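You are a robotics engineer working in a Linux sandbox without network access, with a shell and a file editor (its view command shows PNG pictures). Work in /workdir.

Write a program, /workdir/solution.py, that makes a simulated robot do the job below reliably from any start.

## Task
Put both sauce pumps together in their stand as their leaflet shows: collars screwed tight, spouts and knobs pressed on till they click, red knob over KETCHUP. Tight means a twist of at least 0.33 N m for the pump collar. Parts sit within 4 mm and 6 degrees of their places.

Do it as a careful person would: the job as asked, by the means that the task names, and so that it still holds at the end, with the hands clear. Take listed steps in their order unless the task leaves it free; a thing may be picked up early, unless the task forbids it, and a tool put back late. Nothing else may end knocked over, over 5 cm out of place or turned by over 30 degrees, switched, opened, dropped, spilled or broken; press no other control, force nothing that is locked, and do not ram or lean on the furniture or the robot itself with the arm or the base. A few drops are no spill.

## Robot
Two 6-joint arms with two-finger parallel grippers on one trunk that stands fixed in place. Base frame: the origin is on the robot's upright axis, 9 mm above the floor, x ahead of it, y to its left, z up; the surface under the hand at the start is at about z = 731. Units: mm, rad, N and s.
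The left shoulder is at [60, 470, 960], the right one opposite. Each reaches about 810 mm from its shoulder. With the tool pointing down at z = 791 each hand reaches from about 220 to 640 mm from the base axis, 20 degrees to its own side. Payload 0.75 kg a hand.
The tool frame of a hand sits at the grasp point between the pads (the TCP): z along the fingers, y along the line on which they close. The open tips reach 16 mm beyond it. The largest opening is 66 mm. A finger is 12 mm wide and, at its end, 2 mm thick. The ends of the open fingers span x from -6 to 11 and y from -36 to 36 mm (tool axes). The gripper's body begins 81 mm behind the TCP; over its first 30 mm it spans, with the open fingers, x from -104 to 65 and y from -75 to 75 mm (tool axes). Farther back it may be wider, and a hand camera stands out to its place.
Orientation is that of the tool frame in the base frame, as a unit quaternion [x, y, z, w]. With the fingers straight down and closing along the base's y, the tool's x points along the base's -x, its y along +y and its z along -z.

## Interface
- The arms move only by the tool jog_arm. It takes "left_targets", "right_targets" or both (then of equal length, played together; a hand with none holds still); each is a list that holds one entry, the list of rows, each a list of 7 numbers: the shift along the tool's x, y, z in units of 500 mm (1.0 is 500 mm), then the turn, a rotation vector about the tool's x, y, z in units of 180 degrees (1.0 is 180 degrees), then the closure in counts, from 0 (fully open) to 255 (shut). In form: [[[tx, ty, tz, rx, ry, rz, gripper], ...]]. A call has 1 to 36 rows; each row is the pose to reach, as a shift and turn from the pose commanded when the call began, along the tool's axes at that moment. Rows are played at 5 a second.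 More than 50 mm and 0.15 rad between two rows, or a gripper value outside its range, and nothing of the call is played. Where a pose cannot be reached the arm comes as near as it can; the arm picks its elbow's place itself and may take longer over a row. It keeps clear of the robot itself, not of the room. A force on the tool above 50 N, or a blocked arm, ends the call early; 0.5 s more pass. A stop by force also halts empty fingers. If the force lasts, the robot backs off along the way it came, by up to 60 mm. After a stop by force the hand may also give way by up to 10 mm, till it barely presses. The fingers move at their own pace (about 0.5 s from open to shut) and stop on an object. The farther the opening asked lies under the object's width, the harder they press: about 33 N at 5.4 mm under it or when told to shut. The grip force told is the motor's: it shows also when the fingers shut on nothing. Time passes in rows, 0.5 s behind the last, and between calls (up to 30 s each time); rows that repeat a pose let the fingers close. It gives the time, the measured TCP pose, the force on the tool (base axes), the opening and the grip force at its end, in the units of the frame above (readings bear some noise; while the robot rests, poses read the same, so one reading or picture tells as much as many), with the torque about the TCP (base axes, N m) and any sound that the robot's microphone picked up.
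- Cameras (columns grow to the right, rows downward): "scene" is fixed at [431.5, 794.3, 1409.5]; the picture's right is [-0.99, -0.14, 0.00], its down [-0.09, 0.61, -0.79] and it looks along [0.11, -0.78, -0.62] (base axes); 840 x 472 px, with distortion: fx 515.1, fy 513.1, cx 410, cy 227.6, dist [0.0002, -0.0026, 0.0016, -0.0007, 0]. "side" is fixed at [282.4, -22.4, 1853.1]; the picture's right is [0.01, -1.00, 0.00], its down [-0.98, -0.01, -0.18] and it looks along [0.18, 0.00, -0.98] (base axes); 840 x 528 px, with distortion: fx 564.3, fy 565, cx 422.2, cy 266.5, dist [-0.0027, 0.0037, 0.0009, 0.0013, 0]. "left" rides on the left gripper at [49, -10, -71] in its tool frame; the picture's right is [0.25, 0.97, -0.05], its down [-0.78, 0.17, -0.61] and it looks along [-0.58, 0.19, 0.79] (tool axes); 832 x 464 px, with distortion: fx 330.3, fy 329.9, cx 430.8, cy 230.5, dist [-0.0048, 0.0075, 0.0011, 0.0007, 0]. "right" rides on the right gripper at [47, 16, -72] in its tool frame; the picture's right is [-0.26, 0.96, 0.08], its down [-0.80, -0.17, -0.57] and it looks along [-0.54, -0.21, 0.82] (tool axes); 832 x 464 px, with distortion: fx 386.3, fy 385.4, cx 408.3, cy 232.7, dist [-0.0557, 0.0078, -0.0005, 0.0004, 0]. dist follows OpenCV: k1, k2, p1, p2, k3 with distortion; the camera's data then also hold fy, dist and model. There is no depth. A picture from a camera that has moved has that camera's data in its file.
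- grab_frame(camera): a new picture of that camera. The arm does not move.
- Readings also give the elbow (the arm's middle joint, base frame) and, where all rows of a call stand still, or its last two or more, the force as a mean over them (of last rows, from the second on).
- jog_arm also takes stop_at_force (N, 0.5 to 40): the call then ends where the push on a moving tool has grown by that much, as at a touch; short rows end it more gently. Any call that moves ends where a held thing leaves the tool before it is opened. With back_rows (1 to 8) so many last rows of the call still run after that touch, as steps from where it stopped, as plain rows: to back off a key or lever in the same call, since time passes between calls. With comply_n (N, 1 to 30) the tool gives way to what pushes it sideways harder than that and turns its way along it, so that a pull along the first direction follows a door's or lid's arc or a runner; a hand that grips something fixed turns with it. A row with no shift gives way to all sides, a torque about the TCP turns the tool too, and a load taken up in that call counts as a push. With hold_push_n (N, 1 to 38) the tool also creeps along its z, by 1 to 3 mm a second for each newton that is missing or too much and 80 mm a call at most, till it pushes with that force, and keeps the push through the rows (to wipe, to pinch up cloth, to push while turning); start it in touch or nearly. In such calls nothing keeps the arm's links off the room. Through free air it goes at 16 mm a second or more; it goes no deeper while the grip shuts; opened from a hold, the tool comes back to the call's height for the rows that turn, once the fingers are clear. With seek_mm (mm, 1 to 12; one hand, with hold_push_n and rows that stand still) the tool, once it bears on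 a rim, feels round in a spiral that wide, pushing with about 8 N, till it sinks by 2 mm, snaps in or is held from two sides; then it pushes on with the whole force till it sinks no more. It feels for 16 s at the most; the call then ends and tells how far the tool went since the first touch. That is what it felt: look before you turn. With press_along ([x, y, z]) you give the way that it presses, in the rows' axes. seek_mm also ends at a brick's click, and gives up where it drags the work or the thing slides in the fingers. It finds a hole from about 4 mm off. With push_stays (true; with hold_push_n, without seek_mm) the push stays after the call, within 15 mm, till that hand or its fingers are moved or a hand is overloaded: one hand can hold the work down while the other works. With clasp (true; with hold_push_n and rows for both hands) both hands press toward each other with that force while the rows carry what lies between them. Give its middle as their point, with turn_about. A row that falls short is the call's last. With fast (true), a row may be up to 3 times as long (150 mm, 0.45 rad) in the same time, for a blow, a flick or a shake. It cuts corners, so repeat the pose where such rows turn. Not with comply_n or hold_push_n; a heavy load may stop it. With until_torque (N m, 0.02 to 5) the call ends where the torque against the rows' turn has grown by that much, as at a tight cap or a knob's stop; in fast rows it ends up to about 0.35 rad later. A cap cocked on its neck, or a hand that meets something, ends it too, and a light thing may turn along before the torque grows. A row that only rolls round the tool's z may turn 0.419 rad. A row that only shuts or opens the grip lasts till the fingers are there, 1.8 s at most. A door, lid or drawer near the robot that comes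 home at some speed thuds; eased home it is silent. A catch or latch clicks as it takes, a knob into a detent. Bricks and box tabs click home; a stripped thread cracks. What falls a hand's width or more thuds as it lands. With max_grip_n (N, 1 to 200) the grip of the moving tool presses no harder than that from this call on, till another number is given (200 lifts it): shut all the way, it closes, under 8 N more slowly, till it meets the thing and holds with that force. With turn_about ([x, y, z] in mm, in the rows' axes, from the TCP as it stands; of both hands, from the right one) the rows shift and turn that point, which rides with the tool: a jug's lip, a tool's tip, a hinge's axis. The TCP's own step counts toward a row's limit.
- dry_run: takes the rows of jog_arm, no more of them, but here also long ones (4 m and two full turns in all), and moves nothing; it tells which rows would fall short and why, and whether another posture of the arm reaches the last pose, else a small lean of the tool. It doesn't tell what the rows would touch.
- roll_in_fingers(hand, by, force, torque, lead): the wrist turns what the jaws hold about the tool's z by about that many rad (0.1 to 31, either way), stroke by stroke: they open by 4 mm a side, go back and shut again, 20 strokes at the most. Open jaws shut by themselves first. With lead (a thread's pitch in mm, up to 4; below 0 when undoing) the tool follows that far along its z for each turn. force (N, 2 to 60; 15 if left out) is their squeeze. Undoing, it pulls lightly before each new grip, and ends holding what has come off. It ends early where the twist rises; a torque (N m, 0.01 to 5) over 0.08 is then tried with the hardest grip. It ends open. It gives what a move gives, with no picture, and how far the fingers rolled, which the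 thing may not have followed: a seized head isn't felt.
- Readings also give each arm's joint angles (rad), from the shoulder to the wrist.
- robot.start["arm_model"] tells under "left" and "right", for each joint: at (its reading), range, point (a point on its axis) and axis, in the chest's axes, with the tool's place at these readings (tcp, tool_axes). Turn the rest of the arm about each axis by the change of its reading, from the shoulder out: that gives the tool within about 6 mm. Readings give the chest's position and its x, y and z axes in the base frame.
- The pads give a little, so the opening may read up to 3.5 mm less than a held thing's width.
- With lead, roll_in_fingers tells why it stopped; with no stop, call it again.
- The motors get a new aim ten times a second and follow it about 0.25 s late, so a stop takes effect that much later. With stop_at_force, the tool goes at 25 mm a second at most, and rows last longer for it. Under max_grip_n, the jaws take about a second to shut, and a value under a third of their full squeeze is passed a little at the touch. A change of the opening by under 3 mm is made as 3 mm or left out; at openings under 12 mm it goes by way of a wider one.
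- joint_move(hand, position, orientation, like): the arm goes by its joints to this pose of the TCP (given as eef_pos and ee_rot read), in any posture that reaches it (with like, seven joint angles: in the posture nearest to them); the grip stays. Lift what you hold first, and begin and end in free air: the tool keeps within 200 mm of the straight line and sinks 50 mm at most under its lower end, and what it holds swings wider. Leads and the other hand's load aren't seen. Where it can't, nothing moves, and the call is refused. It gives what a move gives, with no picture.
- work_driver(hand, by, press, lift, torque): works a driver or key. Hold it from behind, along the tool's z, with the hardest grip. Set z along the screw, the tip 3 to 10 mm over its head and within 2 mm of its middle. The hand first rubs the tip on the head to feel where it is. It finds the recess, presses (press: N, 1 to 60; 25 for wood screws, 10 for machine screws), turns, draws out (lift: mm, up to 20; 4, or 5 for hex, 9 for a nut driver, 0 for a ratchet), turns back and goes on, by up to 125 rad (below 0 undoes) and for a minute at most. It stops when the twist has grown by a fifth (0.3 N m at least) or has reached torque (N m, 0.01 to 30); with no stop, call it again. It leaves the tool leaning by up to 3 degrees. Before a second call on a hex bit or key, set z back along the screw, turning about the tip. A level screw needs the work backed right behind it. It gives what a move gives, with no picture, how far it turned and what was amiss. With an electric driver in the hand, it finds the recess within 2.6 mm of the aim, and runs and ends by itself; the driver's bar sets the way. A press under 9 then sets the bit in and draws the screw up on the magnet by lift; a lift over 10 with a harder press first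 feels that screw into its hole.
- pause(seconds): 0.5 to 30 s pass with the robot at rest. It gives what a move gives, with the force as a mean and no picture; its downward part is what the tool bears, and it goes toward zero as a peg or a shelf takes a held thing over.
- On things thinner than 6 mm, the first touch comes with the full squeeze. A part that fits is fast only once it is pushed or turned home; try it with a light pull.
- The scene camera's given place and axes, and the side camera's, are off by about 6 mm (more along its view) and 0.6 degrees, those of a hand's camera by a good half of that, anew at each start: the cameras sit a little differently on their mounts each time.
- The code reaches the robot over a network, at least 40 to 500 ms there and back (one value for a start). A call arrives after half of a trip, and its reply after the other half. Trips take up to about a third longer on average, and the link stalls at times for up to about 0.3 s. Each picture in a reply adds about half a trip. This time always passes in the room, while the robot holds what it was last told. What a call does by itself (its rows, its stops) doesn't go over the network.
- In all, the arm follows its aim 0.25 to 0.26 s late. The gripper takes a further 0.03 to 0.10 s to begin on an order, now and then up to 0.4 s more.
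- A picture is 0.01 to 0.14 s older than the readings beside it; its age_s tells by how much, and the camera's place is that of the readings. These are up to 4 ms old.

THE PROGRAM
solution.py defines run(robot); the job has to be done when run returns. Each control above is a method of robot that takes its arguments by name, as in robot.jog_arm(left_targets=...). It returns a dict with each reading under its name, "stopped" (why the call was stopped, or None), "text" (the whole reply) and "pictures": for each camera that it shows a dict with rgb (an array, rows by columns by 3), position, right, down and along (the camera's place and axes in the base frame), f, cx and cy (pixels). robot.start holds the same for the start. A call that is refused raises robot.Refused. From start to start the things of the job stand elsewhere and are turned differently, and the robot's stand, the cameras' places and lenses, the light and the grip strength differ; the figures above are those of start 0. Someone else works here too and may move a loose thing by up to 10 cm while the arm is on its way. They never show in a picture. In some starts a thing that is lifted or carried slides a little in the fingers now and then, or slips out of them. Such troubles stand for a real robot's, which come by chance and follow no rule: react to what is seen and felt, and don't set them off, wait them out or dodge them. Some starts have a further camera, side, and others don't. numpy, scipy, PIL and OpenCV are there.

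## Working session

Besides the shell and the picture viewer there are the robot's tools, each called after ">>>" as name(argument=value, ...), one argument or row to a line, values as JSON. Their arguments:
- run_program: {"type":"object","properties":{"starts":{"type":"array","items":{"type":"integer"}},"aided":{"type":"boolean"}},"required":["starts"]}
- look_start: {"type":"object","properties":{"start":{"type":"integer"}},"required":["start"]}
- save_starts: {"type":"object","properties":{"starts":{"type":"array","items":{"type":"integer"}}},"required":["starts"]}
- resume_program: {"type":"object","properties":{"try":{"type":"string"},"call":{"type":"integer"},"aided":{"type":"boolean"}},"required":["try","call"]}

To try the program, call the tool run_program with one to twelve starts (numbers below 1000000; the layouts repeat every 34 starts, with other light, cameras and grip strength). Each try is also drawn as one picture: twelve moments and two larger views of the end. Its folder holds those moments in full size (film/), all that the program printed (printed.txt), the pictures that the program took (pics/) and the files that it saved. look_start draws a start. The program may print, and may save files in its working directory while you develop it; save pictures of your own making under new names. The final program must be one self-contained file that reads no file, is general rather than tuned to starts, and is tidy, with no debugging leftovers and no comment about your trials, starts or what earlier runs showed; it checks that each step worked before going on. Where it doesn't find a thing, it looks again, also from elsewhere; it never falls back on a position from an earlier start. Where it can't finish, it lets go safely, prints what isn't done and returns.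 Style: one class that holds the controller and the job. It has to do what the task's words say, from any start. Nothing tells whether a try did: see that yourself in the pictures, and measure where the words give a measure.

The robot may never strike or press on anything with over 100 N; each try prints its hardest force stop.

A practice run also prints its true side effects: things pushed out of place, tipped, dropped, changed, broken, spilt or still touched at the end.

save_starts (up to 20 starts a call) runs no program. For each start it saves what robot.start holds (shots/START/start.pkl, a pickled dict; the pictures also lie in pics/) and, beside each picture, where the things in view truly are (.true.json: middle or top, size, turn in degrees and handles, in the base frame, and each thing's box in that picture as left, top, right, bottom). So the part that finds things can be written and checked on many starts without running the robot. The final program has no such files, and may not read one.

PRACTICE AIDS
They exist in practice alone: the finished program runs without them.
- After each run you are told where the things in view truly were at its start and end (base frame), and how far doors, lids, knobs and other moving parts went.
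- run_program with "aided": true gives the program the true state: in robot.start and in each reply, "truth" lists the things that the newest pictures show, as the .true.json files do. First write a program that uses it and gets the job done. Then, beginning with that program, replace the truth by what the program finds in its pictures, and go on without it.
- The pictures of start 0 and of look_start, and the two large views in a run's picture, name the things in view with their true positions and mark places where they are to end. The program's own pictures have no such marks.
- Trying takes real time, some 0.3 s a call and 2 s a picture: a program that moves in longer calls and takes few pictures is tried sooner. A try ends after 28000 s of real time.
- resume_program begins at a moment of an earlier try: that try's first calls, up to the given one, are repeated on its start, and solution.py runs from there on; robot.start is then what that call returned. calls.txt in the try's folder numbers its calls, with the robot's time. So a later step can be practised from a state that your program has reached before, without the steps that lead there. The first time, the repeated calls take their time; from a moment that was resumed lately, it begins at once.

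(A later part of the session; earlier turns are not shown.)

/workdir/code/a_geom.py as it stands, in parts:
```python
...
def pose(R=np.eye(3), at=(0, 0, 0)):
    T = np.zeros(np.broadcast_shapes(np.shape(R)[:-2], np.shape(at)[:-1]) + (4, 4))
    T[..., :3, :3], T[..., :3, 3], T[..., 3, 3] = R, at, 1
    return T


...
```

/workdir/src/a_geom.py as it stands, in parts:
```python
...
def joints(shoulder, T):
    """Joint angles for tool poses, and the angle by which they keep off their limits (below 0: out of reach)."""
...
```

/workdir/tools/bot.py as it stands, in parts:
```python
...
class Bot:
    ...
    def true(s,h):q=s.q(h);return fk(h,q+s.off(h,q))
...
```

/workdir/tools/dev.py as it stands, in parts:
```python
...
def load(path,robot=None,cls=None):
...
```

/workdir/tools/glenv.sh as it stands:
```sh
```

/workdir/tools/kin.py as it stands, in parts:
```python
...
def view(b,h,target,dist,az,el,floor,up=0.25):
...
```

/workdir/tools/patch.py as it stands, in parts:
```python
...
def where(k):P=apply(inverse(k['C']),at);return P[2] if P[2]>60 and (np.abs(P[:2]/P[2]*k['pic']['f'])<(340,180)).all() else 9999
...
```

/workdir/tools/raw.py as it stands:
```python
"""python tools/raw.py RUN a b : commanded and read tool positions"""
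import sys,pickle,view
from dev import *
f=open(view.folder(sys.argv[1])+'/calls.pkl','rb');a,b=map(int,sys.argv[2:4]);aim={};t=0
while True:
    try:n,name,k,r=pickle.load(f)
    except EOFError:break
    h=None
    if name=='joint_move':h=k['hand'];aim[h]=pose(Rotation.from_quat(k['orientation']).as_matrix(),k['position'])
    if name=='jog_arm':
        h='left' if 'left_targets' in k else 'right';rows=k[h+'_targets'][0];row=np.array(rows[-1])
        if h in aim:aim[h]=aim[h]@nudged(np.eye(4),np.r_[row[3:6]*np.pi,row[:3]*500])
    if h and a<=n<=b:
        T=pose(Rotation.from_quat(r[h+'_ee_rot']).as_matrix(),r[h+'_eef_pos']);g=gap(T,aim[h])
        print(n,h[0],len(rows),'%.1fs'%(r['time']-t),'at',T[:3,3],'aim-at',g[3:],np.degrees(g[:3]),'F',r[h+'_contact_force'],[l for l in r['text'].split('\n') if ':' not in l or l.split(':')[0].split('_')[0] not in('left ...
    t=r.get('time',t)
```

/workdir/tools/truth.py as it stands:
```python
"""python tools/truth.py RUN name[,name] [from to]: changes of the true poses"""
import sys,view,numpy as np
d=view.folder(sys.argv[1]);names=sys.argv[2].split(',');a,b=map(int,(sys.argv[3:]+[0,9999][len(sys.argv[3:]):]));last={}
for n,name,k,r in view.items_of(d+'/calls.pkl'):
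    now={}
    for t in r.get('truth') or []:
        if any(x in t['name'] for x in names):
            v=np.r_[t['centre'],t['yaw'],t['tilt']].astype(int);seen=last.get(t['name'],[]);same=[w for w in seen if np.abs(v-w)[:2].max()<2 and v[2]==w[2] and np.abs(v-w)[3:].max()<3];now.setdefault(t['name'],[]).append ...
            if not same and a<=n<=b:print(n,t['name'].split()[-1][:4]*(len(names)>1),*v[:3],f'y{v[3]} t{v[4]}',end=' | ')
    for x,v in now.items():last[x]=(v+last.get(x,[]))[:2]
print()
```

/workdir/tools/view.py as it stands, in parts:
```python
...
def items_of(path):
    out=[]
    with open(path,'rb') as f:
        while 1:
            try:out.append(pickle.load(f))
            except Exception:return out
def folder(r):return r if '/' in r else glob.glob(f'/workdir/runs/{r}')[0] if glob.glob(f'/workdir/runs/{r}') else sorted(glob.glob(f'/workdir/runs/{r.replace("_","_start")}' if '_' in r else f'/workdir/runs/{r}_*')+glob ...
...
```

>>> run_program(
  starts=[182,202,173,193],
  aided=true,
)

```text
start 182: the program ran to its end; ended at 1797 s after 1120 calls; force stops 1, the hardest at 50 N; side effects: none; picture: runs/028_start182/film.png
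truly, at the start (base frame, mm): drip pan middle [352.0, 342.0, 756.0], turned 110.0 degrees; drip grate middle [403.0, -324.0, 753.0], turned -84.0 degrees; pump barrel middle [458.0, 165.0, 796.0], turned -5.0 degrees; valve ball middle [463.0, 395.0, 757.0], turned -154.0 degrees; pump spring middle [464.0, -325.0, 774.0], turned 165.0 degrees; pump plunger middle [512.0, 246.0, 785.0], turned 139.0 degrees; sauce jar middle [616.0, 214.0, 795.0], turned -97.0 degrees; pump lid middle [604.0, 357.0, 762.0], turned -142.0 degrees; pump barrel middle [403.0, -149.0, 796.0], turned 67.0 degrees; valve ball middle [630.0, -24.0, 757.0], turned -154.0 degrees; pump spring middle [533.0, -327.0, 774.0], turned -124.0 degrees; pump plunger middle [470.0, 308.0, 785.0], turned 61.0 degrees; sauce jar middle [636.0, -194.0, 795.0], turned -10.0 degrees; pump lid middle [640.0, -316.0, 762.0], turned -104.0 degrees; pump collar middle [393.0, -54.0, 762.0], turned -11.0 degrees; pump spout middle [480.0, 377.0, 777.0], turned -86.0 degrees
truly, at the end (base frame, mm): drip pan middle [456.0, 6.0, 764.0], turned -86.0 degrees; drip grate middle [456.0, 5.0, 769.0], turned -86.0 degrees; pump barrel middle [570.0, -37.0, 829.0], turned 42.0 degrees; valve ball middle [559.0, 70.0, 797.0], turned -77.0 degrees; pump spring middle [559.0, 70.0, 815.0], turned -143.0 degrees; pump plunger middle [571.0, -36.0, 875.0], turned 95.0 degrees; sauce jar middle [542.0, 68.0, 802.0], turned -86.0 degrees; pump lid middle [541.0, 68.0, 854.0], turned -87.0 degrees; pump barrel middle [559.0, 70.0, 829.0], turned 97.0 degrees; valve ball middle [570.0, -37.0, 797.0], turned 106.0 degrees; pump spring middle [570.0, -37.0, 815.0], turned -150.0 degrees; pump plunger middle [560.0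, 69.0, 875.0], turned 10.0 degrees; sauce jar middle [552.0, -38.0, 802.0], turned 94.0 degrees; pump lid middle [553.0, -37.0, 854.0], turned -87.0 degrees; pump collar middle [559.0, 69.0, 867.0], turned 169.0 degrees; pump spout middle [483.0, 65.0, 879.0], turned -86.0 degrees
Trouble: the left arm was stopped in row 13 (left hand): the arm was blocked; the command
Trouble: the jar has moved
Trouble: the left arm was stopped in row 5 (left hand): the held thing left the tool; the
Trouble: the right arm was stopped in row 6 (right hand): the force on the tool passed it
Trouble: the plunger has moved
Trouble: the plunger is not in its place
Trouble: the plunger has slid in the grip
Both pumps are put together.
calls 1120 time 1797 cpu 270 seated 20

start 202: the program ran to its end; ended at 1697 s after 955 calls; force stops 0; side effects: none; picture: runs/028_start202/film.png
truly, at the start (base frame, mm): drip pan middle [434.0, 245.0, 750.0], turned 82.0 degrees; drip grate middle [398.0, -301.0, 751.0], turned -102.0 degrees; pump barrel middle [545.0, 153.0, 790.0], turned -85.0 degrees; valve ball middle [444.0, 375.0, 751.0], turned 41.0 degrees; pump spring middle [564.0, 300.0, 768.0], turned 175.0 degrees; pump plunger middle [559.0, 252.0, 779.0], turned -134.0 degrees; sauce jar middle [644.0, 178.0, 788.0], turned 108.0 degrees; pump lid middle [651.0, 307.0, 755.0], turned 87.0 degrees; pump barrel middle [391.0, -111.0, 790.0], turned -95.0 degrees; pump spring middle [499.0, -342.0, 768.0], turned -65.0 degrees; pump plunger middle [525.0, -287.0, 779.0], turned 52.0 degrees; sauce jar middle [629.0, -219.0, 788.0], turned -93.0 degrees; pump lid middle [600.0, -363.0, 755.0], turned -140.0 degrees; pump collar middle [483.0, 139.0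, 756.0], turned 12.0 degrees; pump spout middle [512.0, 373.0, 751.0], turned -128.0 degrees; red pump knob middle [392.0, 28.0, 758.0], turned -118.0 degrees
truly, at the end (base frame, mm): drip pan middle [464.0, -16.0, 758.0], turned 87.0 degrees; drip grate middle [466.0, -19.0, 763.0], turned -93.0 degrees; pump barrel middle [574.0, 34.0, 824.0], turned -42.0 degrees; valve ball middle [574.0, 34.0, 791.0], turned 29.0 degrees; pump spring middle [574.0, 34.0, 809.0], turned -140.0 degrees; pump plunger middle [573.0, 33.0, 870.0], turned 157.0 degrees; sauce jar middle [557.0, 34.0, 796.0], turned 87.0 degrees; pump lid middle [556.0, 35.0, 849.0], turned -93.0 degrees; pump barrel middle [570.0, -77.0, 824.0], turned -30.0 degrees; pump spring middle [570.0, -77.0, 809.0], turned -7.0 degrees; pump plunger middle [569.0, -78.0, 870.0], turned 30.0 degrees; sauce jar middle [553.0, -75.0, 796.0], turned -95.0 degrees; pump lid middle [552.0, -76.0, 849.0], turned -96.0 degrees; pump collar middle [574.0, 34.0, 862.0], turned 159.0 degrees; pump spout middle [496.0, 38.0, 874.0], turned -93.0 degrees; red pump knob middle [572.0, 33.0, 907.0], turned -156.0 degrees
Both pumps are put together.
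calls 955 time 1697 cpu 202 seated 20

start 173: the program ran to its end; ended at 1885 s after 985 calls; force stops 0; side effects: none; picture: runs/028_start173/film.png
truly, at the start (base frame, mm): drip pan middle [487.0, 221.0, 753.0], turned 92.0 degrees; drip grate middle [499.0, -254.0, 754.0], turned 92.0 degrees; pump barrel middle [606.0, 141.0, 791.0], turned 146.0 degrees; valve ball middle [473.0, 346.0, 754.0], turned 27.0 degrees; pump spring middle [588.0, 275.0, 769.0], turned 140.0 degrees; pump plunger middle [414.0, 29.0, 744.0], turned -92.0 degrees; sauce jar middle [685.0, 145.0, 789.0], turned 180.0 degrees; pump lid middle [690.0, 274.0, 758.0], turned 75.0 degrees; pump barrel middle [617.0, -187.0, 791.0], turned 112.0 degrees; valve ball middle [544.0, -401.0, 754.0], turned 24.0 degrees; pump spring middle [576.0, -317.0, 769.0], turned 90.0 degrees; pump plunger middle [606.0, -268.0, 780.0], turned -9.0 degrees; sauce jar middle [700.0, -201.0, 789.0], turned 85.0 degrees; pump lid middle [710.0, -319.0, 758.0], turned 12.0 degrees; pump collar middle [548.0, 136.0, 758.0], turned -10.0 degrees; pump spout middle [597.0, 342.0, 753.0], turned 164.0 degrees
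truly, at the end (base frame, mm): drip pan middle [544.0, -26.0, 760.0], turned 92.0 degrees; drip grate middle [543.0, -26.0, 765.0], turned -88.0 degrees; pump barrel middle [643.0, 32.0, 822.0], turned -155.0 degrees; pump spring middle [643.0, 32.0, 809.0], turned 150.0 degrees; pump plunger middle [643.0, 32.0, 866.0], turned 123.0 degrees; sauce jar middle [627.0, 30.0, 797.0], turned 91.0 degrees; pump lid middle [626.0, 31.0, 846.0], turned -89.0 degrees; pump barrel middle [648.0, -74.0, 822.0], turned 68.0 degrees; valve ball middle [648.0, -74.0, 791.0], turned 45.0 degrees; pump spring middle [648.0, -74.0, 809.0], turned 48.0 degrees; pump plunger middle [648.0, -74.0, 866.0], turned -50.0 degrees; sauce jar middle [631.0, -74.0, 797.0], turned 90.0 degrees; pump lid middle [631.0, -74.0, 846.0], turned -92.0 degrees; pump collar middle [643.0, 31.0, 858.0], turned -86.0 degrees; pump spout middle [570.0, 30.0, 870.0], turned -89.0 degrees; red pump knob middle [643.0, 32.0, 901.0], turned 19.0 degrees
Trouble: the pan has moved
Trouble: the left arm does not reach that far
Trouble: the spout has moved
Trouble: the way to the spout is blocked
Both pumps are put together.
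calls 982 time 1885 cpu 211 seated 20

start 193: the program ran to its end; ended at 1586 s after 879 calls; force stops 0; side effects: none; picture: runs/028_start193/film.png
truly, at the start (base frame, mm): drip pan middle [428.0, 220.0, 751.0], turned -99.0 degrees; drip grate middle [366.0, -328.0, 752.0], turned -34.0 degrees; pump barrel middle [541.0, 143.0, 790.0], turned 23.0 degrees; valve ball middle [485.0, 276.0, 752.0], turned 108.0 degrees; pump spring middle [557.0, 236.0, 768.0], turned 38.0 degrees; pump plunger middle [477.0, 137.0, 779.0], turned 8.0 degrees; sauce jar middle [635.0, 155.0, 788.0], turned -75.0 degrees; pump lid middle [638.0, 305.0, 757.0], turned 105.0 degrees; pump barrel middle [517.0, -185.0, 790.0], turned -175.0 degrees; valve ball middle [472.0, -293.0, 752.0], turned 51.0 degrees; pump spring middle [441.0, -273.0, 768.0], turned -159.0 degrees; pump plunger middle [512.0, -246.0, 779.0], turned -90.0 degrees; sauce jar middle [612.0, -229.0, 788.0], turned 79.0 degrees; pump lid middle [600.0, -347.0, 757.0], turned -165.0 degrees; pump collar middle [378.0, 67.0, 756.0], turned 50.0 degrees; pump spout middle [544.0, 327.0, 751.0], turned -106.0 degrees
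truly, at the end (base frame, mm): drip pan middle [459.0, -17.0, 759.0], turned -94.0 degrees; drip grate middle [458.0, -17.0, 764.0], turned 86.0 degrees; pump barrel middle [567.0, 26.0, 822.0], turned 61.0 degrees; valve ball middle [567.0, 26.0, 790.0], turned 3.0 degrees; pump spring middle [567.0, 26.0, 808.0], turned -11.0 degrees; pump plunger middle [567.0, 25.0, 865.0], turned 161.0 degrees; sauce jar middle [551.0, 28.0, 796.0], turned -97.0 degrees; pump lid middle [551.0, 28.0, 845.0], turned -98.0 degrees; pump barrel middle [560.0, -75.0, 822.0], turned -144.0 degrees; valve ball middle [560.0, -75.0, 790.0], turned 109.0 degrees; pump spring middle [560.0, -75.0, 808.0], turned 152.0 degrees; pump plunger middle [559.0, -75.0, 865.0], turned -90.0 degrees; sauce jar middle [543.0, -73.0, 796.0], turned 84.0 degrees; pump lid middle [543.0, -73.0, 845.0], turned -97.0 degrees; pump collar middle [568.0, 26.0, 857.0], turned -178.0 degrees; pump spout middle [495.0, 35.0, 870.0], turned -96.0 degrees
Trouble: the left arm was stopped in row 28 (left hand): the held thing left the tool; th
Trouble: the right arm was stopped in row 4 (right hand): the held thing left the tool; t
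Both pumps are put together.
calls 879 time 1586 cpu 196 seated 20
```

```bash
cd /workdir && . tools/env.sh; cat tools/sumup.py; for s in 182 202 173 193; do python tools/sumup.py 028_$s; done; tail -1 /tmp/train11.log; grep -n "!!\|xx" runs/028_start182/trace.txt | sed -E 's/ +/ /g' | cut -c1-170 | grep -v "xx \(close_in\|approach\|pick\|insert\|carry\)"
```

```text
"""python tools/sumup.py RUN.. : calls and seconds per part, troubles"""
import sys,re,view
for run in sys.argv[1:]:
    L=[l for l in open(view.folder(run)+'/trace.txt')];marks=[];o=[]
    for l in L:
        w=l.split()
        if len(w)<3 or not w[0].isdigit():continue
        if w[2] in('put_in','screw'):marks.append([int(w[0]),float(w[1]),(w[3] if w[2]=='put_in' else w[2])[:4],[]])
        elif marks and w[2]=='xx' and (not marks[-1][3] or marks[-1][3][-1][0]!=w[0]):marks[-1][3].append((w[0],re.sub(r"RuntimeError|the |[()'\"]",'',' '.join(w[4:]))[:38]))
        elif marks and w[2] in('set_down','seek','wiggle','REFUSED'):marks[-1][2]+={'set_down':'*','seek':'?','wiggle':'~','REFUSED':'R'}[w[2]]
        if 'thud' in l or 'crack' in l:marks[-1][3].append((w[0],'THUD'))
        if w[2]=='real':real=w[3]
        end=[int(w[0]),float(w[1])]
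    print(run,f'[{end[0]} calls {end[1]:.0f}s {real}min]',' '.join(f"{a[2]}@{a[0]}"+''.join(f' <{n} {t}>' for n,t in a[3][:4])+(f' +{len(a[3])-4}' if len(a[3])>4 else '') for a in marks))
028_182 [1120 calls 1797s 78.8min] pan*??*~@22 <41 left arm was stopped in row 13 left ha> grat@93 jar?@119 <121 jar has moved> jar@162 lid?*@202 lid?@327 <340 left arm was stopped in row 5 left han> barr@379 barr@404 ball@436 ball@461 spri~@492 spri@520 plun~@554 <624 right arm was stopped in row 6 right h> <629 plunger has moved> <665 plunger is not in its place> <674 plunger has slid in grip> plun~@713 coll~@757 scre@793 coll@835 scre@869 knob@919 knob@962 spou~@1002 spou@1059
028_202 [955 calls 1697s 72.4min] pan~@22 grat@58 jar@82 jar@107 lid???*?*@146 lid@286 barr@313 barr@339 ball@367 ball@391 <410 THUD> spri~@413 spri~~@442 plun~@473 plun~@514 coll@555 scre@595 coll@648 scre@684 knob@736 knob@783 spou@838 spou@898
028_173 [982 calls 1885s 82.4min] pan?~@22 <24 pan has moved> grat@58 jar@88 jar@123 lid*@159 lid*@207 barr@262 barr@288 ball@313 ball@330 spriR@352 <364 Refusedit found no way there; nothing > spri~@385 plun~@413 plun~@451 collR@490 <504 Refusedit found no way there; nothing > scre@527 coll@607 scre@644 knob@709 knob*~@758 spou*R~~@816 <843 Refusedit found no way there; nothing > <893 left arm does not reach that far> <898 spout has moved> <904 way to spout is blocked> spou@926
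028_193 [879 calls 1586s 59.5min] pan??@22 <31 THUD> grat??@74 <84 right arm was stopped in row 4 right h> jar@127 jar@154 lid*@180 lid@219 barr@247 barr~@272 ball@300 <319 THUD> ball@322 spri~@347 spri~~@372 plun~@406 plun@445 coll@483 scre@516 coll@565 scre@600 knob@647 knob@693 spou*@734 spou@815
28833 [0.6702 0.4955] 7357
106: 41 96.6 !! stopped in row 13 (left hand): the arm was blocked; the commanded pose is now the measured one
107: 41 96.6 xx travel RuntimeError('the left arm was stopped in row 13 (left hand): the arm was blocked; the commanded pose is now the measured one')
108: 41 96.6 xx watch RuntimeError('the left arm was stopped in row 13 (left hand): the arm was blocked; the commanded pose is now the measured one')
109: 41 96.6 xx seek RuntimeError('the left arm was stopped in row 13 (left hand): the arm was blocked; the commanded pose is now the measured one')
110: 41 96.6 xx choose RuntimeError('the left arm was stopped in row 13 (left hand): the arm was blocked; the commanded pose is now the measured one')
578: 340 583.1 !! stopped in row 5 (left hand): the held thing left the tool; the commanded pose is now the measured one
579: 340 583.1 xx travel RuntimeError('the left arm was stopped in row 5 (left hand): the held thing left the tool; the commanded pose is now the measured one')
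977: 624 986.7 !! stopped in row 6 (right hand): the force on the tool passed its limit at 50 N (the readings are from after the stop); the commanded pose is now the meas
978: 624 986.7 xx glide RuntimeError('the right arm was stopped in row 6 (right hand): the force on the tool passed its limit at 50 N (the readings are from after the sto
979: 624 986.7 xx press RuntimeError('the right arm was stopped in row 6 (right hand): the force on the tool passed its limit at 50 N (the readings are from after the sto
980: 624 986.7 xx push_home RuntimeError('the right arm was stopped in row 6 (right hand): the force on the tool passed its limit at 50 N (the readings are from after the
993: 629 991.8 xx push_home RuntimeError('the plunger has moved')
1043: 665 1036.6 xx check_seat RuntimeError('the plunger is not in its place')
1044: 665 1036.6 xx push_home RuntimeError('the plunger is not in its place')
1444: 958 1565.7 !! None heard: snap
1507: 998 1619.5 !! None heard: snap
1584:1054 1705.2 !! None heard: snap
1666:1113 1784.4 !! None heard: snap
```

View /workdir/runs/028_start182/film.png

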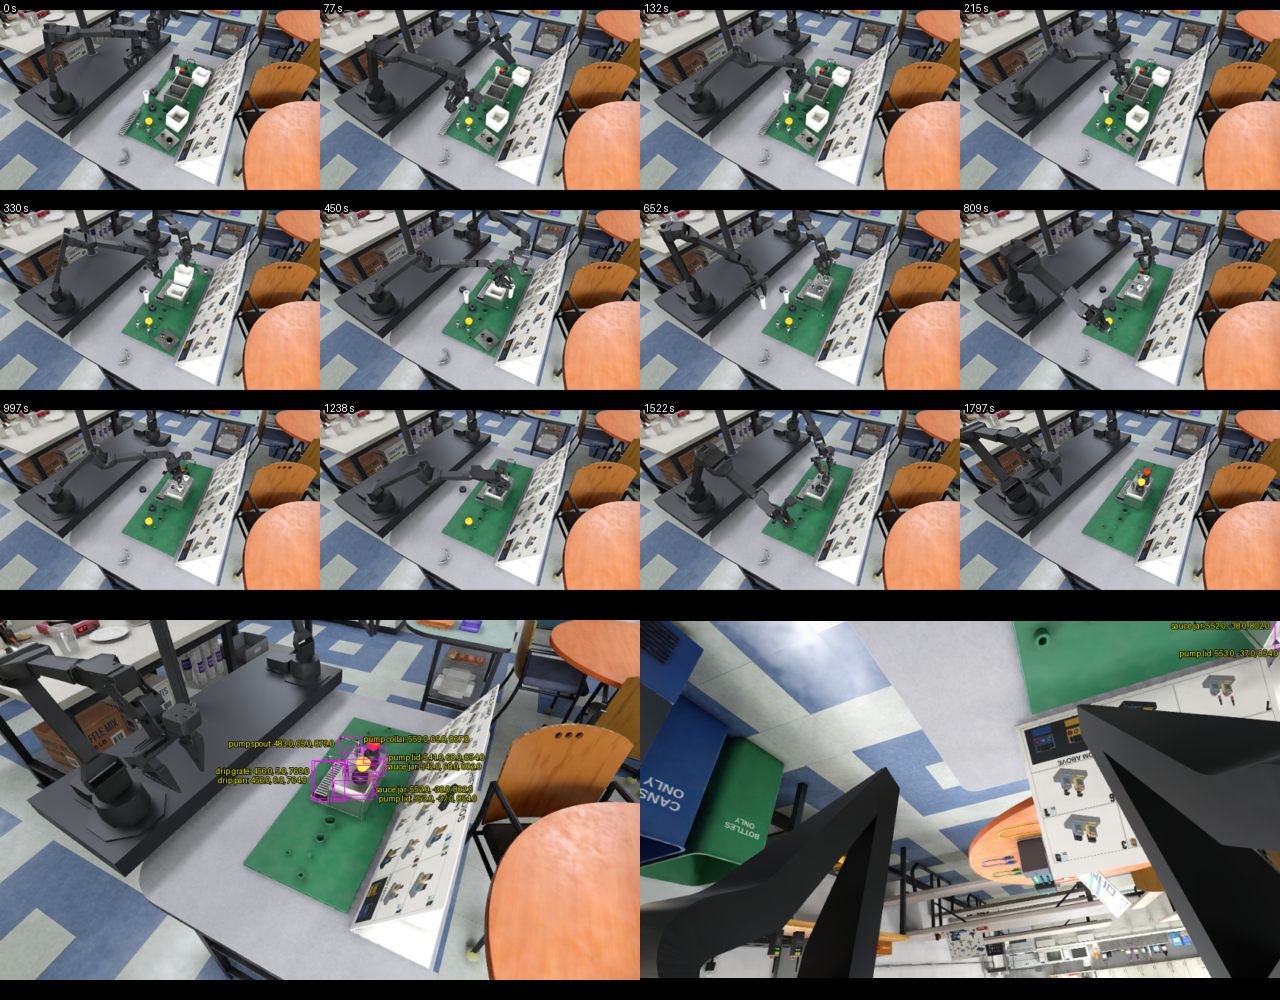

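```bash
cd /workdir && . tools/env.sh && tr_ 028_182 22 45 140; python tools/raw.py 028_182 40 42 | cut -c1-260; cat code/c_arms.py
```

```text
22 look R stand 0.82
22 find pan#23 0.88 [342.3 342.9 763.3] tilt 180.0 yaw -63.9
22 find grate#24 0.79 [396.2 -322.9 745.7] tilt 10.9 yaw 6.0
22 find jar#25 0.78 [606.3 215.5 749.6] tilt 0.0 yaw -7.0
22 find jar#26 0.70 [627.6 -192.9 749.6] tilt 0.0 yaw 80.7
22 find lid#27 0.84 [592.9 358.7 749.6] tilt 0.0 yaw -52.0
22 find lid#28 0.81 [631.8 -315.1 749.5] tilt 0.0 yaw -13.7
22 find barrel#29 0.71 [448.1 165.3 749.6] tilt 0.0 yaw 4.0
22 find barrel#30 0.72 [394.3 -148.3 749.5] tilt 0.0 yaw -41.5
22 find spout#31 0.66 [492. -544. 750.6] tilt 92.0 yaw -44.3
22 find spout#32 0.57 [501.5 382.3 749.3] tilt 4.5 yaw 3.9
22 find plunger#33 0.74 [460.6 308.4 749.6] tilt 0.0 yaw 48.9
22 find plunger#34 0.68 [501.4 247.1 749.6] tilt 0.0 yaw 43.5
22 find collar#35 0.79 [452.4 -172.9 749.5] tilt 0.0 yaw -94.3
22 find collar#36 0.76 [384.2 -53.2 749.5] tilt 0.0 yaw -71.6
22 find spring#37 0.78 [524.6 -326.6 749. ] tilt 0.0 yaw -131.6
22 find spring#38 0.62 [455.4 -325. 749. ] tilt 0.0 yaw -162.0
22 redness knob#39 33 -> 0.61 
22 find knob#39 0.92 [448.6 248.5 749.6] tilt 0.0 yaw 57.3
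22 redness knob#40 33 -> 0.05 
22 find knob#40 0.81 [492.6 -273.8 749.5] tilt 0.0 yaw 116.4
22 find ball#41 0.45 [618.2 -15.5 749.6] tilt 0.0 yaw 4.2
22 find ball#42 0.00 [538.1 14.1 749.6] tilt 0.0 yaw 4.2
22 redness stand#1 8 1 -> 0.52 
22 redness stand#1 8 -1 -> 0.13 
22 -> True
22 real 2.2
22 put_in pan 0
22 choose pan#0 -> pan#23 
22 pose_in pan [24.7 -178.3 0. -81.4 350.1 -0.8] 0.8819188191881919
22 plan pan#23 arr(1, 4, 4) 4 -> {cost=inf arm=left grip=0 spot=None}
22 hindrance pan#23 arr(1, 4, 4) inf
22 plan pan#23 arr(1, 4, 4) 6 -> {cost=inf arm=left grip=0 spot=None}
22 hindrance pan#23 arr(1, 4, 4) inf
22 plan pan#23 arr(1, 4, 4) 6 -> {cost=inf arm=left grip=0 spot=None}
22 hindrance pan#23 arr(1, 4, 4) inf
22 plan pan#23 arr(1, 4, 4) 6 -> {cost=inf arm=left grip=0 spot=None}
22 hindrance pan#23 arr(1, 4, 4) inf
22 plan pan#23 arr(1, 4, 4) 6 -> {cost=inf arm=left grip=0 spot=None}
22 hindrance pan#23 arr(1, 4, 4) inf
22 plan pan#23 arr(1, 4, 4) 6 -> {cost=inf arm=left grip=0 spot=None}
22 hindrance pan#23 arr(1, 4, 4) inf
22 plan pan#23 arr(1, 4, 4) 6 -> {cost=inf arm=left grip=0 spot=None}
22 hindrance pan#23 arr(1, 4, 4) inf
22 plan pan#23 arr(161, 4, 4) 99 -> {cost=7.14 arm=left grip=415 spot=None}
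22 pick L pan#23 415
22 approach L pan#23 [336.1 359.9 765.9] t40 a110 [65.]
23 travel L [340.3 345.6 808.2] t40 a110 err [-1.1 0.2 0.1] 
24 look L stand 0.93 pan23:0.99
25 glide L [338.1 353.5 781.7] t40 a110 err [-0.8 -0.2 0.9] [-0. 0.2 -0.2] F [0.3 -0.3 1.1] Mz 0.05 w 66.0
26 look L stand 0.93 pan23:1.00
27 glide L [336.3 358.5 766.7] t40 a110 err [-0.3 -0.3 -0.5] [-0. -0.1 -0.1] F [0.8 -1.9 2.1] Mz 0.02 w 66.0
27 -> [336.3 358.5 766.7] t40 a110
28 open_to L 0.00 -> 51.0
29 glide L [336.3 358.5 801.7] t40 a110 err [-1.7 1.1 -0.3] [0.2 0.4 0.1] F [0.9 -1.8 -4.4] Mz -0.02 w 51.0
30 look L stand 0.89 pan23:0.94 held [341.2 342.3 798.9] tilt 179.2 yaw 111.2
30 set_down L arr(161, 4, 4)
30 carry L arr(161, 4, 4) 26
32 hop L [479.5 66.4 992.5] t65 a-51 err [14.7 19.3 -2.5] 
33 travel L [285. -5.2 835.8] t77 a-116 err [0.7 -0.6 1. ] 
34 look L stand 0.64 pan23:0.86 gra24:0.42 held [288.5 0.8 853.9] tilt 63.4 yaw -25.8
35 glide L [284.4 -4.4 808.6] t77 a-115 err [-0.6 0.3 0.6] [-0. 0.1 -0. ] F [-3.6 3.4 3.2] Mz 0.03 w 50.9
35 withdraw left
36 open_to L 63.60 -> 63.9
37 glide L [295.4 19. 842.1] t77 a-115 err [0.2 -0.3 1.1] [-0.2 0. 0.1] F [3.9 -3.9 -5.9] Mz 0.15 w 63.9
38 look L stand 0.49 pan23:0.00 gra24:0.00
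38 find pan#23 0.00 [286.3 1.3 826.7] tilt 63.4 yaw -25.9
38 find grate#24 0.00 [396.4 -323. 745.2] tilt 11.3 yaw 5.6
38 seek pan#23
40 look scene side stand 0.65 spo31:0.47 spo32:0.54 plu33:0.44 plu34:0.48 col36:0.48
40 watch L [283.5 -4.4 829.7] rise=65 nearest=300
41 !! stopped in row 13 (left hand): the arm was blocked; the commanded pose is now the measured one
41 xx travel RuntimeError('the L arm was stopped in row 13 (left hand): the arm was blocked; the commanded pose is now the measured one')
41 xx watch RuntimeError('the L arm was stopped in row 13 (left hand): the arm was blocked; the commanded pose is now the measured one')
41 xx seek RuntimeError('the L arm was stopped in row 13 (left hand): the arm was blocked; the commanded pose is now the measured one')
41 xx choose RuntimeError('the L arm was stopped in row 13 (left hand): the arm was blocked; the commanded pose is now the measured one')
41 recover
41 seek pan#23
43 look scene side stand 0.67 spo31:0.45 spo32:0.57 plu33:0.42 plu34:0.56
43 watch L [283.5 -4.4 829.6] rise=65 nearest=300
44 hop L [370.6 -99.7 865.8] t61 a-72 err [20.1 11.1 -4.3] 
41 l 13 7.9s at [ 350.6 -110.9  869.9] aim-at [88.7 36.3 50.8] [-1.8 -8.1  6.3] F [0.5, -4.5, -1.3] ["left joints allow a turn about the tool's z of: [3.491, -2.443]", 'stops so far: 1']
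# ------------------------------------------------------------------------------------------------- the arms

HANDS = ("left", "right")
SIDE = {"left": 1, "right": -1}
UPPER_ARM, FOREARM, HAND = np.array([60., 0, 300]), 300, 199.7
WIDE_OPEN, FULL_SQUEEZE = 66, 200
JOINT_LOW, JOINT_HIGH = np.array([-3, -1.78, .07, -3, -1.8, -3]), np.array([3, 1.19, 3, 3, 2.15, 3])
TIPS = np.array([3.2, 0, 16.7])
BENT = np.array([0, 0, 0, 0, 9, 0])
LEAST_MOVE = np.array([.035, .035, .05, .12, .08, .2]) * DEG
STIFFNESS = np.array([65, 240, 235, 58, 78, 30]) * 1000.
MIRROR = np.diag([1., -1, 1, 1])
DOWN = np.diag([-1., 1, -1])


def links(shoulder, q):
    """Poses of the upper arm, the forearm, the rolled forearm and the tool at joint angles q (..., 6)."""
    upper = pose(about(Z, q[..., 0]) @ about(Y, q[..., 1]), shoulder)
    fore = upper @ pose(about(Y, q[..., 2] - np.pi / 2), UPPER_ARM)
    rolled = fore @ pose(about(X, q[..., 3]), FOREARM * X)
    tool = rolled @ pose(about(Y, q[..., 4]) @ about(X, q[..., 5])) @ pose(about(Y, np.pi / 2), HAND * X)
    return upper, fore, rolled, tool


def joints(shoulder, T, near=np.zeros(6)):
    """Joint angles for tool poses, and the angle by which they keep off their limits (below 0: out of reach)."""
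    wrist = T[..., :3, 3] - HAND * T[..., :3, 2] - shoulder
    upper, lean = norm(UPPER_ARM), np.arctan2(UPPER_ARM[0], UPPER_ARM[2])
    stretch = (norm(wrist) ** 2 - upper ** 2 - FOREARM ** 2) / (2 * upper * FOREARM)
    bend = np.arccos(np.clip(stretch, -1, .99))
    swing = np.arctan2(wrist[..., 1], wrist[..., 0])
    pitch = (np.arctan2(norm(wrist[..., :2]), wrist[..., 2]) - lean
             - np.arctan2(FOREARM * np.sin(bend), upper + FOREARM * np.cos(bend)))
    M = about(Y, np.pi / 2 - pitch - bend - lean) @ about(Z, -swing) @ T[..., :3, :3] @ about(Y, -np.pi / 2)
    one, other = (np.stack([swing, pitch, bend + lean, np.arctan2(sign * M[..., 1, 0], -sign * M[..., 2, 0]),
                            sign * np.arccos(np.clip(M[..., 0, 0], -1, 1)),
                            np.arctan2(sign * M[..., 0, 1], sign * M[..., 0, 2])], -1) for sign in (1, -1))
    q = np.where((norm(one - near) < norm(other - near))[..., None], one, other)
    return q, np.minimum(np.minimum(q - JOINT_LOW, JOINT_HIGH - q).min(-1), 3 * (.975 - stretch))


def joint_twists(shoulder, q):
    """Each joint's axis and the speed that it gives to the point at the origin, as columns."""
    upper, fore, rolled, tool = links(shoulder, q)
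    axes = np.array([Z, upper[:3, 1], upper[:3, 1], fore[:3, 0], rolled[:3, 1], tool[:3, 2]])
    return np.r_[axes.T, np.cross([shoulder, shoulder, fore[:3, 3]] + [rolled[:3, 3]] * 3, axes).T]


def sag_and_play(q):
    """How far the joints hang beyond their aim by their weight, and how far friction holds them back."""
    upper, fore, rolled, tool = links(np.zeros(3), q)
    hand = .08 * tool[..., :3, 2]
    forearm = hand + .452 * fore[..., :3, 0]
    whole = forearm + .00261 * fore[..., :3, 3]
    load = np.stack([9.81 * (np.cross(Z, lever) * axis).sum(-1) for lever, axis in (
        (whole, Z), (whole, upper[..., :3, 1]), (forearm, upper[..., :3, 1]), (hand, fore[..., :3, 0]),
        (hand, rolled[..., :3, 1]), (hand, Z))], -1)
    return ((load * [0, .123, .11, 1.2, .5, 0] + [0, .1, 0, 0, 0, 0]) * DEG,
            (np.abs(load) * [0, .06, 0, 0, 0, 0] + [.24, .15, .37, .12, .1, .12]) * DEG)


def joint_line(stops, step=.025):
    """Joint angles every few steps on straight lines through some stops."""
    stops = np.array(stops)
    way = np.r_[0, np.cumsum(norm(np.diff(stops, axis=0) * [1, 1, .7, .35, .35, .25]) + 1e-9)]
    marks = np.linspace(0, way[-1], int(way[-1] / step) + 2)
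    return np.transpose([np.interp(marks, way, angles) for angles in stops.T])


def eased(rows):
    """The shares of a way that a few more than so many rows cover, starting and ending slowly."""
    steps = np.arange(int(rows + 1.7)) + .5
    steps = np.minimum(steps, steps[::-1]).clip(None, 1.7)
    return np.cumsum(steps) / steps.sum()


def tool_axes(azimuth, tilt, bank=0):
    """The tool leaning from straight down toward an azimuth, with the camera on its near side."""
    return about(Z, azimuth) @ about(X, bank) @ about(Y, -np.asarray(tilt, float)) @ DOWN


def balls_in(x0, x1, y0, y1, z0, z1, radius):
    """Balls (x, y, z, radius) that fill a box, with a little to spare."""
    rows = [np.linspace(a + radius, b - radius, max(round((b - a) / radius / 1.5), 1))
            for a, b in ((x0, x1), (y0, y1), (z0, z1))]
    return [(*centre, radius * 1.15 + 3) for centre in itertools.product(*rows)]


def finger_balls():
    found, levels = [], [-64, -50, -39.5, 16.7]
    for z in (16.7, 14, 11, 7.5, 3.5, -1, -6, -12, -19, -27, -36, -46, -56, -66):
        spare = max(10 - z, 0) / 25
        x0, x1 = np.interp(z, levels, [-24, -27, -21.9, -1.8]), np.interp(z, levels, [26, 28, 19, 8.3])
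        faces = np.interp(z, levels, [8.9, 7, 5.65, .16]), np.interp(z, levels, [24.6, 24.6, 24.6, 1.15])
        found += [(x, y, z + .109 * y, spare) for x in np.linspace(x0, x1, 3) for y in faces[z > 12:]]
    return np.array(found)


FINGER_BALLS = finger_balls()
PALM_BALLS = np.array(balls_in(-27, 27, -75, 75, -108, -80, 14) + balls_in(-104, -24, -23, 23, -145, -100, 20)
                      + balls_in(-30, 30, -32, 32, -230, -108, 27) + balls_in(27, 65, -24, 24, -111, -72, 10))


def hand_balls(opening):
    finger = FINGER_BALLS + [0, opening / 2, 0, 0]
    return np.r_[finger, finger @ MIRROR, PALM_BALLS]
```

```bash
cd /workdir && . tools/env.sh && cat > /tmp/a.py <<'E'
import view,numpy as np
from dev import *
np.set_printoptions(precision=2,suppress=True,linewidth=170)
d=view.folder('028_182')
C={n:(name,k,r) for n,name,k,r in view.items_of(d+'/calls.pkl') if n<50}
def q6(r):return np.delete(r['left_joint angles'],2)*np.where([1,0,0,1,0,1],-1,1)
sh=np.array([60.,470,960]);q=q6(C[37][2]);T=pose(Rotation.from_quat(C[37][2]['left_ee_rot']).as_matrix(),C[37][2]['left_eef_pos']);print(q)
for row in C[41][1]['left_targets'][0]:
    W=T@pose(Rotation.from_rotvec(np.array(row[3:6])*np.pi).as_matrix(),np.array(row[:3])*500);q,m=joints(sh,W,q);print(W[:3,3].round(),q,round(float(m),2))
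print('end',q6(C[41][2]),C[41][2]['right_eef_pos'],C[41][2]['right_elbow'],C[41][2]['left_elbow'],C[41][2]['right_contact_force'])
print(C[41][2]['text'][:300])
E
python /tmp/a.py; tr_ 028_182 44 50 120
```

```text
[-0.73  0.77  1.77  1.52 -1.28 -0.61]
[274.  19. 847.] [-0.73  0.76  1.77  1.52 -1.29 -0.61] 0.43
[274.  19. 847.] [-0.73  0.76  1.77  1.52 -1.29 -0.61] 0.43
[281.   8. 850.] [-0.75  0.76  1.75  1.5  -1.25 -0.6 ] 0.43
[292.  -2. 850.] [-0.76  0.76  1.73  1.47 -1.18 -0.59] 0.43
[311. -18. 852.] [-0.77  0.75  1.7   1.42 -1.08 -0.57] 0.44
[334. -34. 856.] [-0.79  0.74  1.66  1.36 -0.95 -0.55] 0.45
[358. -49. 862.] [-0.81  0.73  1.63  1.3  -0.82 -0.53] 0.46
[382. -60. 871.] [-0.83  0.72  1.59  1.23 -0.68 -0.5 ] 0.47
[404. -69. 881.] [-0.86  0.71  1.54  1.16 -0.54 -0.47] 0.48
[421. -73. 890.] [-0.87  0.7   1.51  1.1  -0.41 -0.45] 0.49
[431. -75. 897.] [-0.89  0.7   1.49  1.06 -0.33 -0.43] 0.49
[436. -75. 900.] [-0.89  0.69  1.47  1.04 -0.29 -0.42] 0.5
[436. -75. 900.] [-0.89  0.69  1.47  1.04 -0.29 -0.42] 0.5
end [-1.02  0.72  1.52  1.04 -0.32 -0.52] [469.9, -337.4, 944.1] [229.0, -419.1, 1210.1] [186.0, 262.9, 1146.9] [0.8, 0.4, 0.4]
time: 96.6
left_eef_pos: [350.6, -110.9, 869.9]
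left_ee_rot: [0.636, 0.571, -0.245, 0.458]
left_contact_force: [0.5, -4.5, -1.3]
left_moment: [-0.06, 0.16, 0.06]
left_gripper_width: 65.3
left_grasp_force: 4.3
left_joint angles: [1.025, 0.717, 0.0, 1.518, -1.038, -0.318, 0.522]
left_elbow: [186.0, 26
44 hop L [370.6 -99.7 865.8] t61 a-72 err [20.1 11.1 -4.3] 
46 hop L [414.3 -82.6 881.1] t53 a-51 err [15.2 19.2 -18.8] 
47 travel L [228. 42.1 1034.4] t13 a116 err [-0.3 0.9 0.7] 
48 look L stand 0.76 col36:0.07
48 find collar#36 0.57 [394.6 -57.7 752.4] tilt 4.0 yaw 146.2
48 find pan#23 0.64 [299.4 84.1 749.1] tilt 4.2 yaw 57.0
48 watch R [298.8 84.2 756.1] rise=40 nearest=262.70
48 park left
49 travel L [359.6 440.4 1091.8] t22 a-5 err [1.9 0.1 -0.8] 
50 hop R [462.1 -339.4 944.9] t13 a-167 err [-8. -1.9 0.9] 
```

```bash
cd /workdir && . tools/env.sh && python tools/truth.py 028_182 pan,barrel,collar,grate 33 50 | cut -c1-700; python tools/raw.py 028_182 41 47 | cut -c1-130; python tools/view.py 028_182 39,40,42,43 cols=2 scale=.9 mode=o
```

```text
33 pan 295 -6 857 y-116 t117 | 35 pan 293 -5 831 y-117 t117 | 36 pan 297 -9 830 y-113 t117 | 37 pan 319 42 826 y-115 t123 | 41 pan 363 -59 850 y167 t84 | 41 coll 400 -58 762 y-12 t0 | 44 pan 364 -59 849 y158 t84 | 45 pan 367 -59 849 y146 t83 | 45 coll 402 -59 762 y-13 t0 | 46 pan 400 -45 849 y119 t78 | 46 coll 406 -60 762 y-19 t0 | 47 pan 311 84 753 y-34 t4 | 
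41 l 13 7.9s at [ 350.6 -110.9  869.9] aim-at [88.7 36.3 50.8] [-1.8 -8.1  6.3] F [0.5, -4.5, -1.3] ["left joints allow a turn abo
44 l 13 1.7s at [ 350.3 -111.2  870. ] aim-at [ 2.  -3.6 19.3] [-1.8 -0.8 -0. ] F [-0.1, 0.5, 0.0] ['stops so far: 1']
45 l 2 1.1s at [ 354.4 -111.3  871. ] aim-at [ 2.6 -7.1 32.4] [-2.9 -1.5  0.1] F [1.4, -2.0, -3.2] ["left joints allow a turn abou
46 l 2 1.2s at [399.6 -98.1 887. ] aim-at [ 1.  -7.2 33.2] [-2.9 -1.4  0.1] F [0.7, -0.3, -2.7] ['stops so far: 1']
47 l 14 3.4s at [ 230.    31.5 1032. ] aim-at [-2.6 -0.6 19.8] [-2.4 -0.8 -0.4] F [-0.4, -0.2, -3.5] ["left joints allow a turn ab
```

View /workdir/v/a.png

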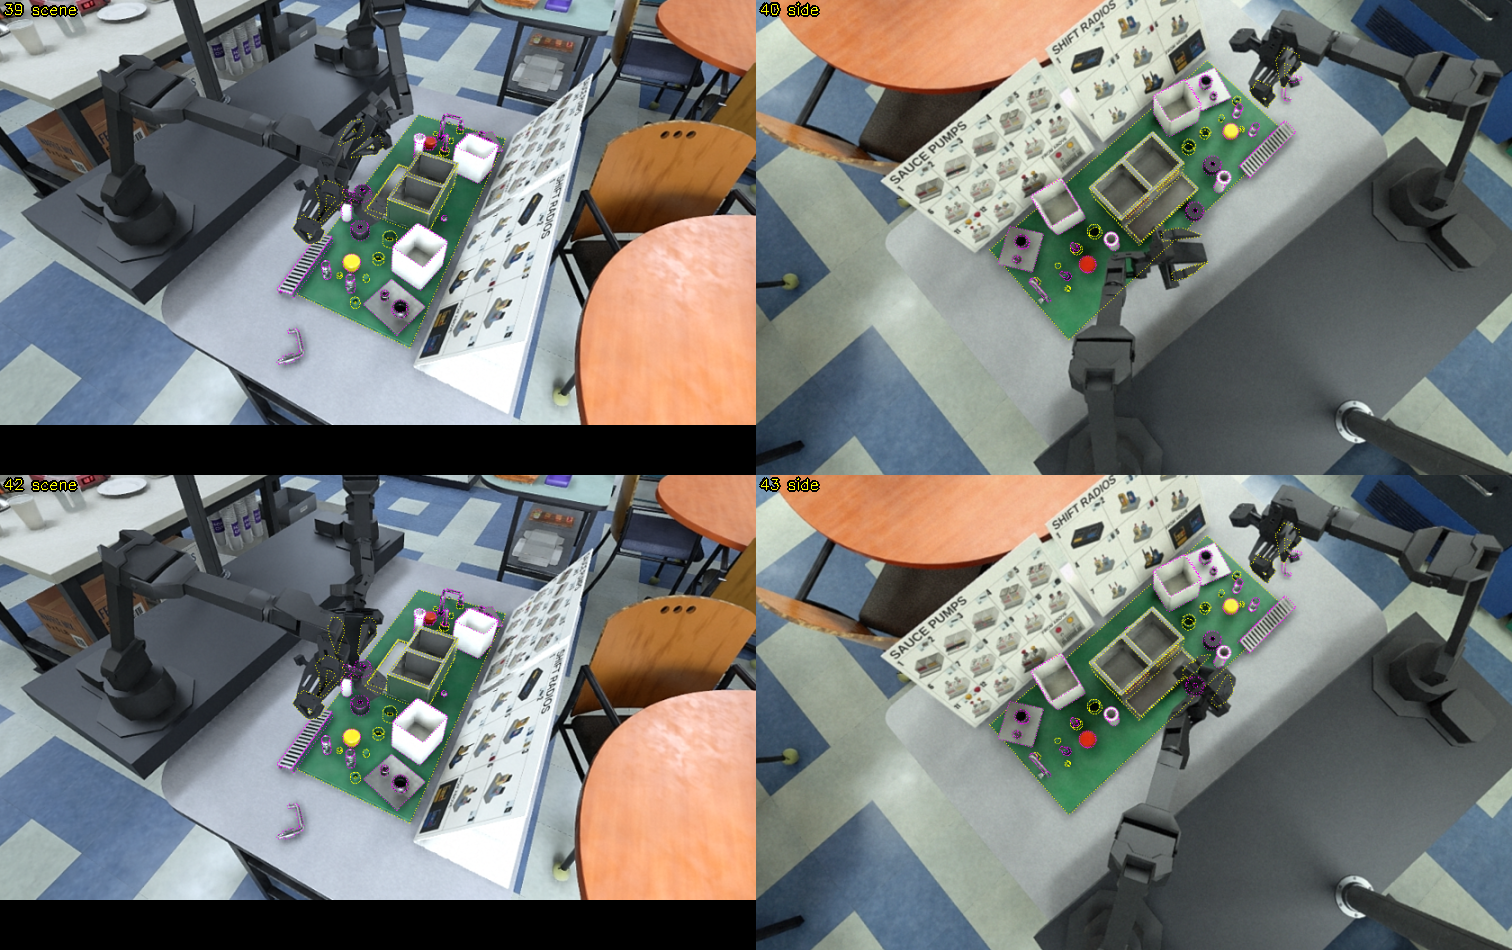

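```bash
cd /workdir && . tools/env.sh && cat > /tmp/a.py <<'E'
import glob,json,view,os
out={}
for d in glob.glob('shots/*'):
    for f in glob.glob(d+'/pics/*.true.json'):
        j=json.load(open(f));j=j if isinstance(j,list) else next(v for v in j.values() if isinstance(v,list))
        for t in j:
            out.setdefault(int(d.split('/')[1]),set())
            if t.get('tilt',0)>30 and not any(x in t['name'] for x in('ball','spout')):out[int(d.split('/')[1])].add((t['name'].split()[-1],int(t['tilt'])))
for d in glob.glob('runs/0[12]*'):
    if not os.path.exists(d+'/calls.pkl') or d.count('_')>1:continue
    s=int(d.split('_start')[1])
    try:
      for n,name,k,r in view.items_of(d+'/calls.pkl'):
        if n>20:break
        for t in r.get('truth') or []:
            out.setdefault(s,set())
            if t.get('tilt',0)>30 and not any(x in t['name'] for x in('ball','spout')):out[s].add((t['name'].split()[-1],int(t['tilt'])))
    except Exception as e:pass
print(len(out))
for L in range(34):
    r={s:sorted(v) for s,v in sorted(out.items()) if s%34==L}
    if any(r.values()):print(L,r)
E
python /tmp/a.py
```

```text
83
3 {3: [('plunger', 94)], 37: [('plunger', 94)], 105: [('plunger', 94)], 139: [('plunger', 94)], 173: [('plunger', 94)]}
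7 {7: [('spring', 90)], 41: [('spring', 90)], 109: [('spring', 90)]}
```

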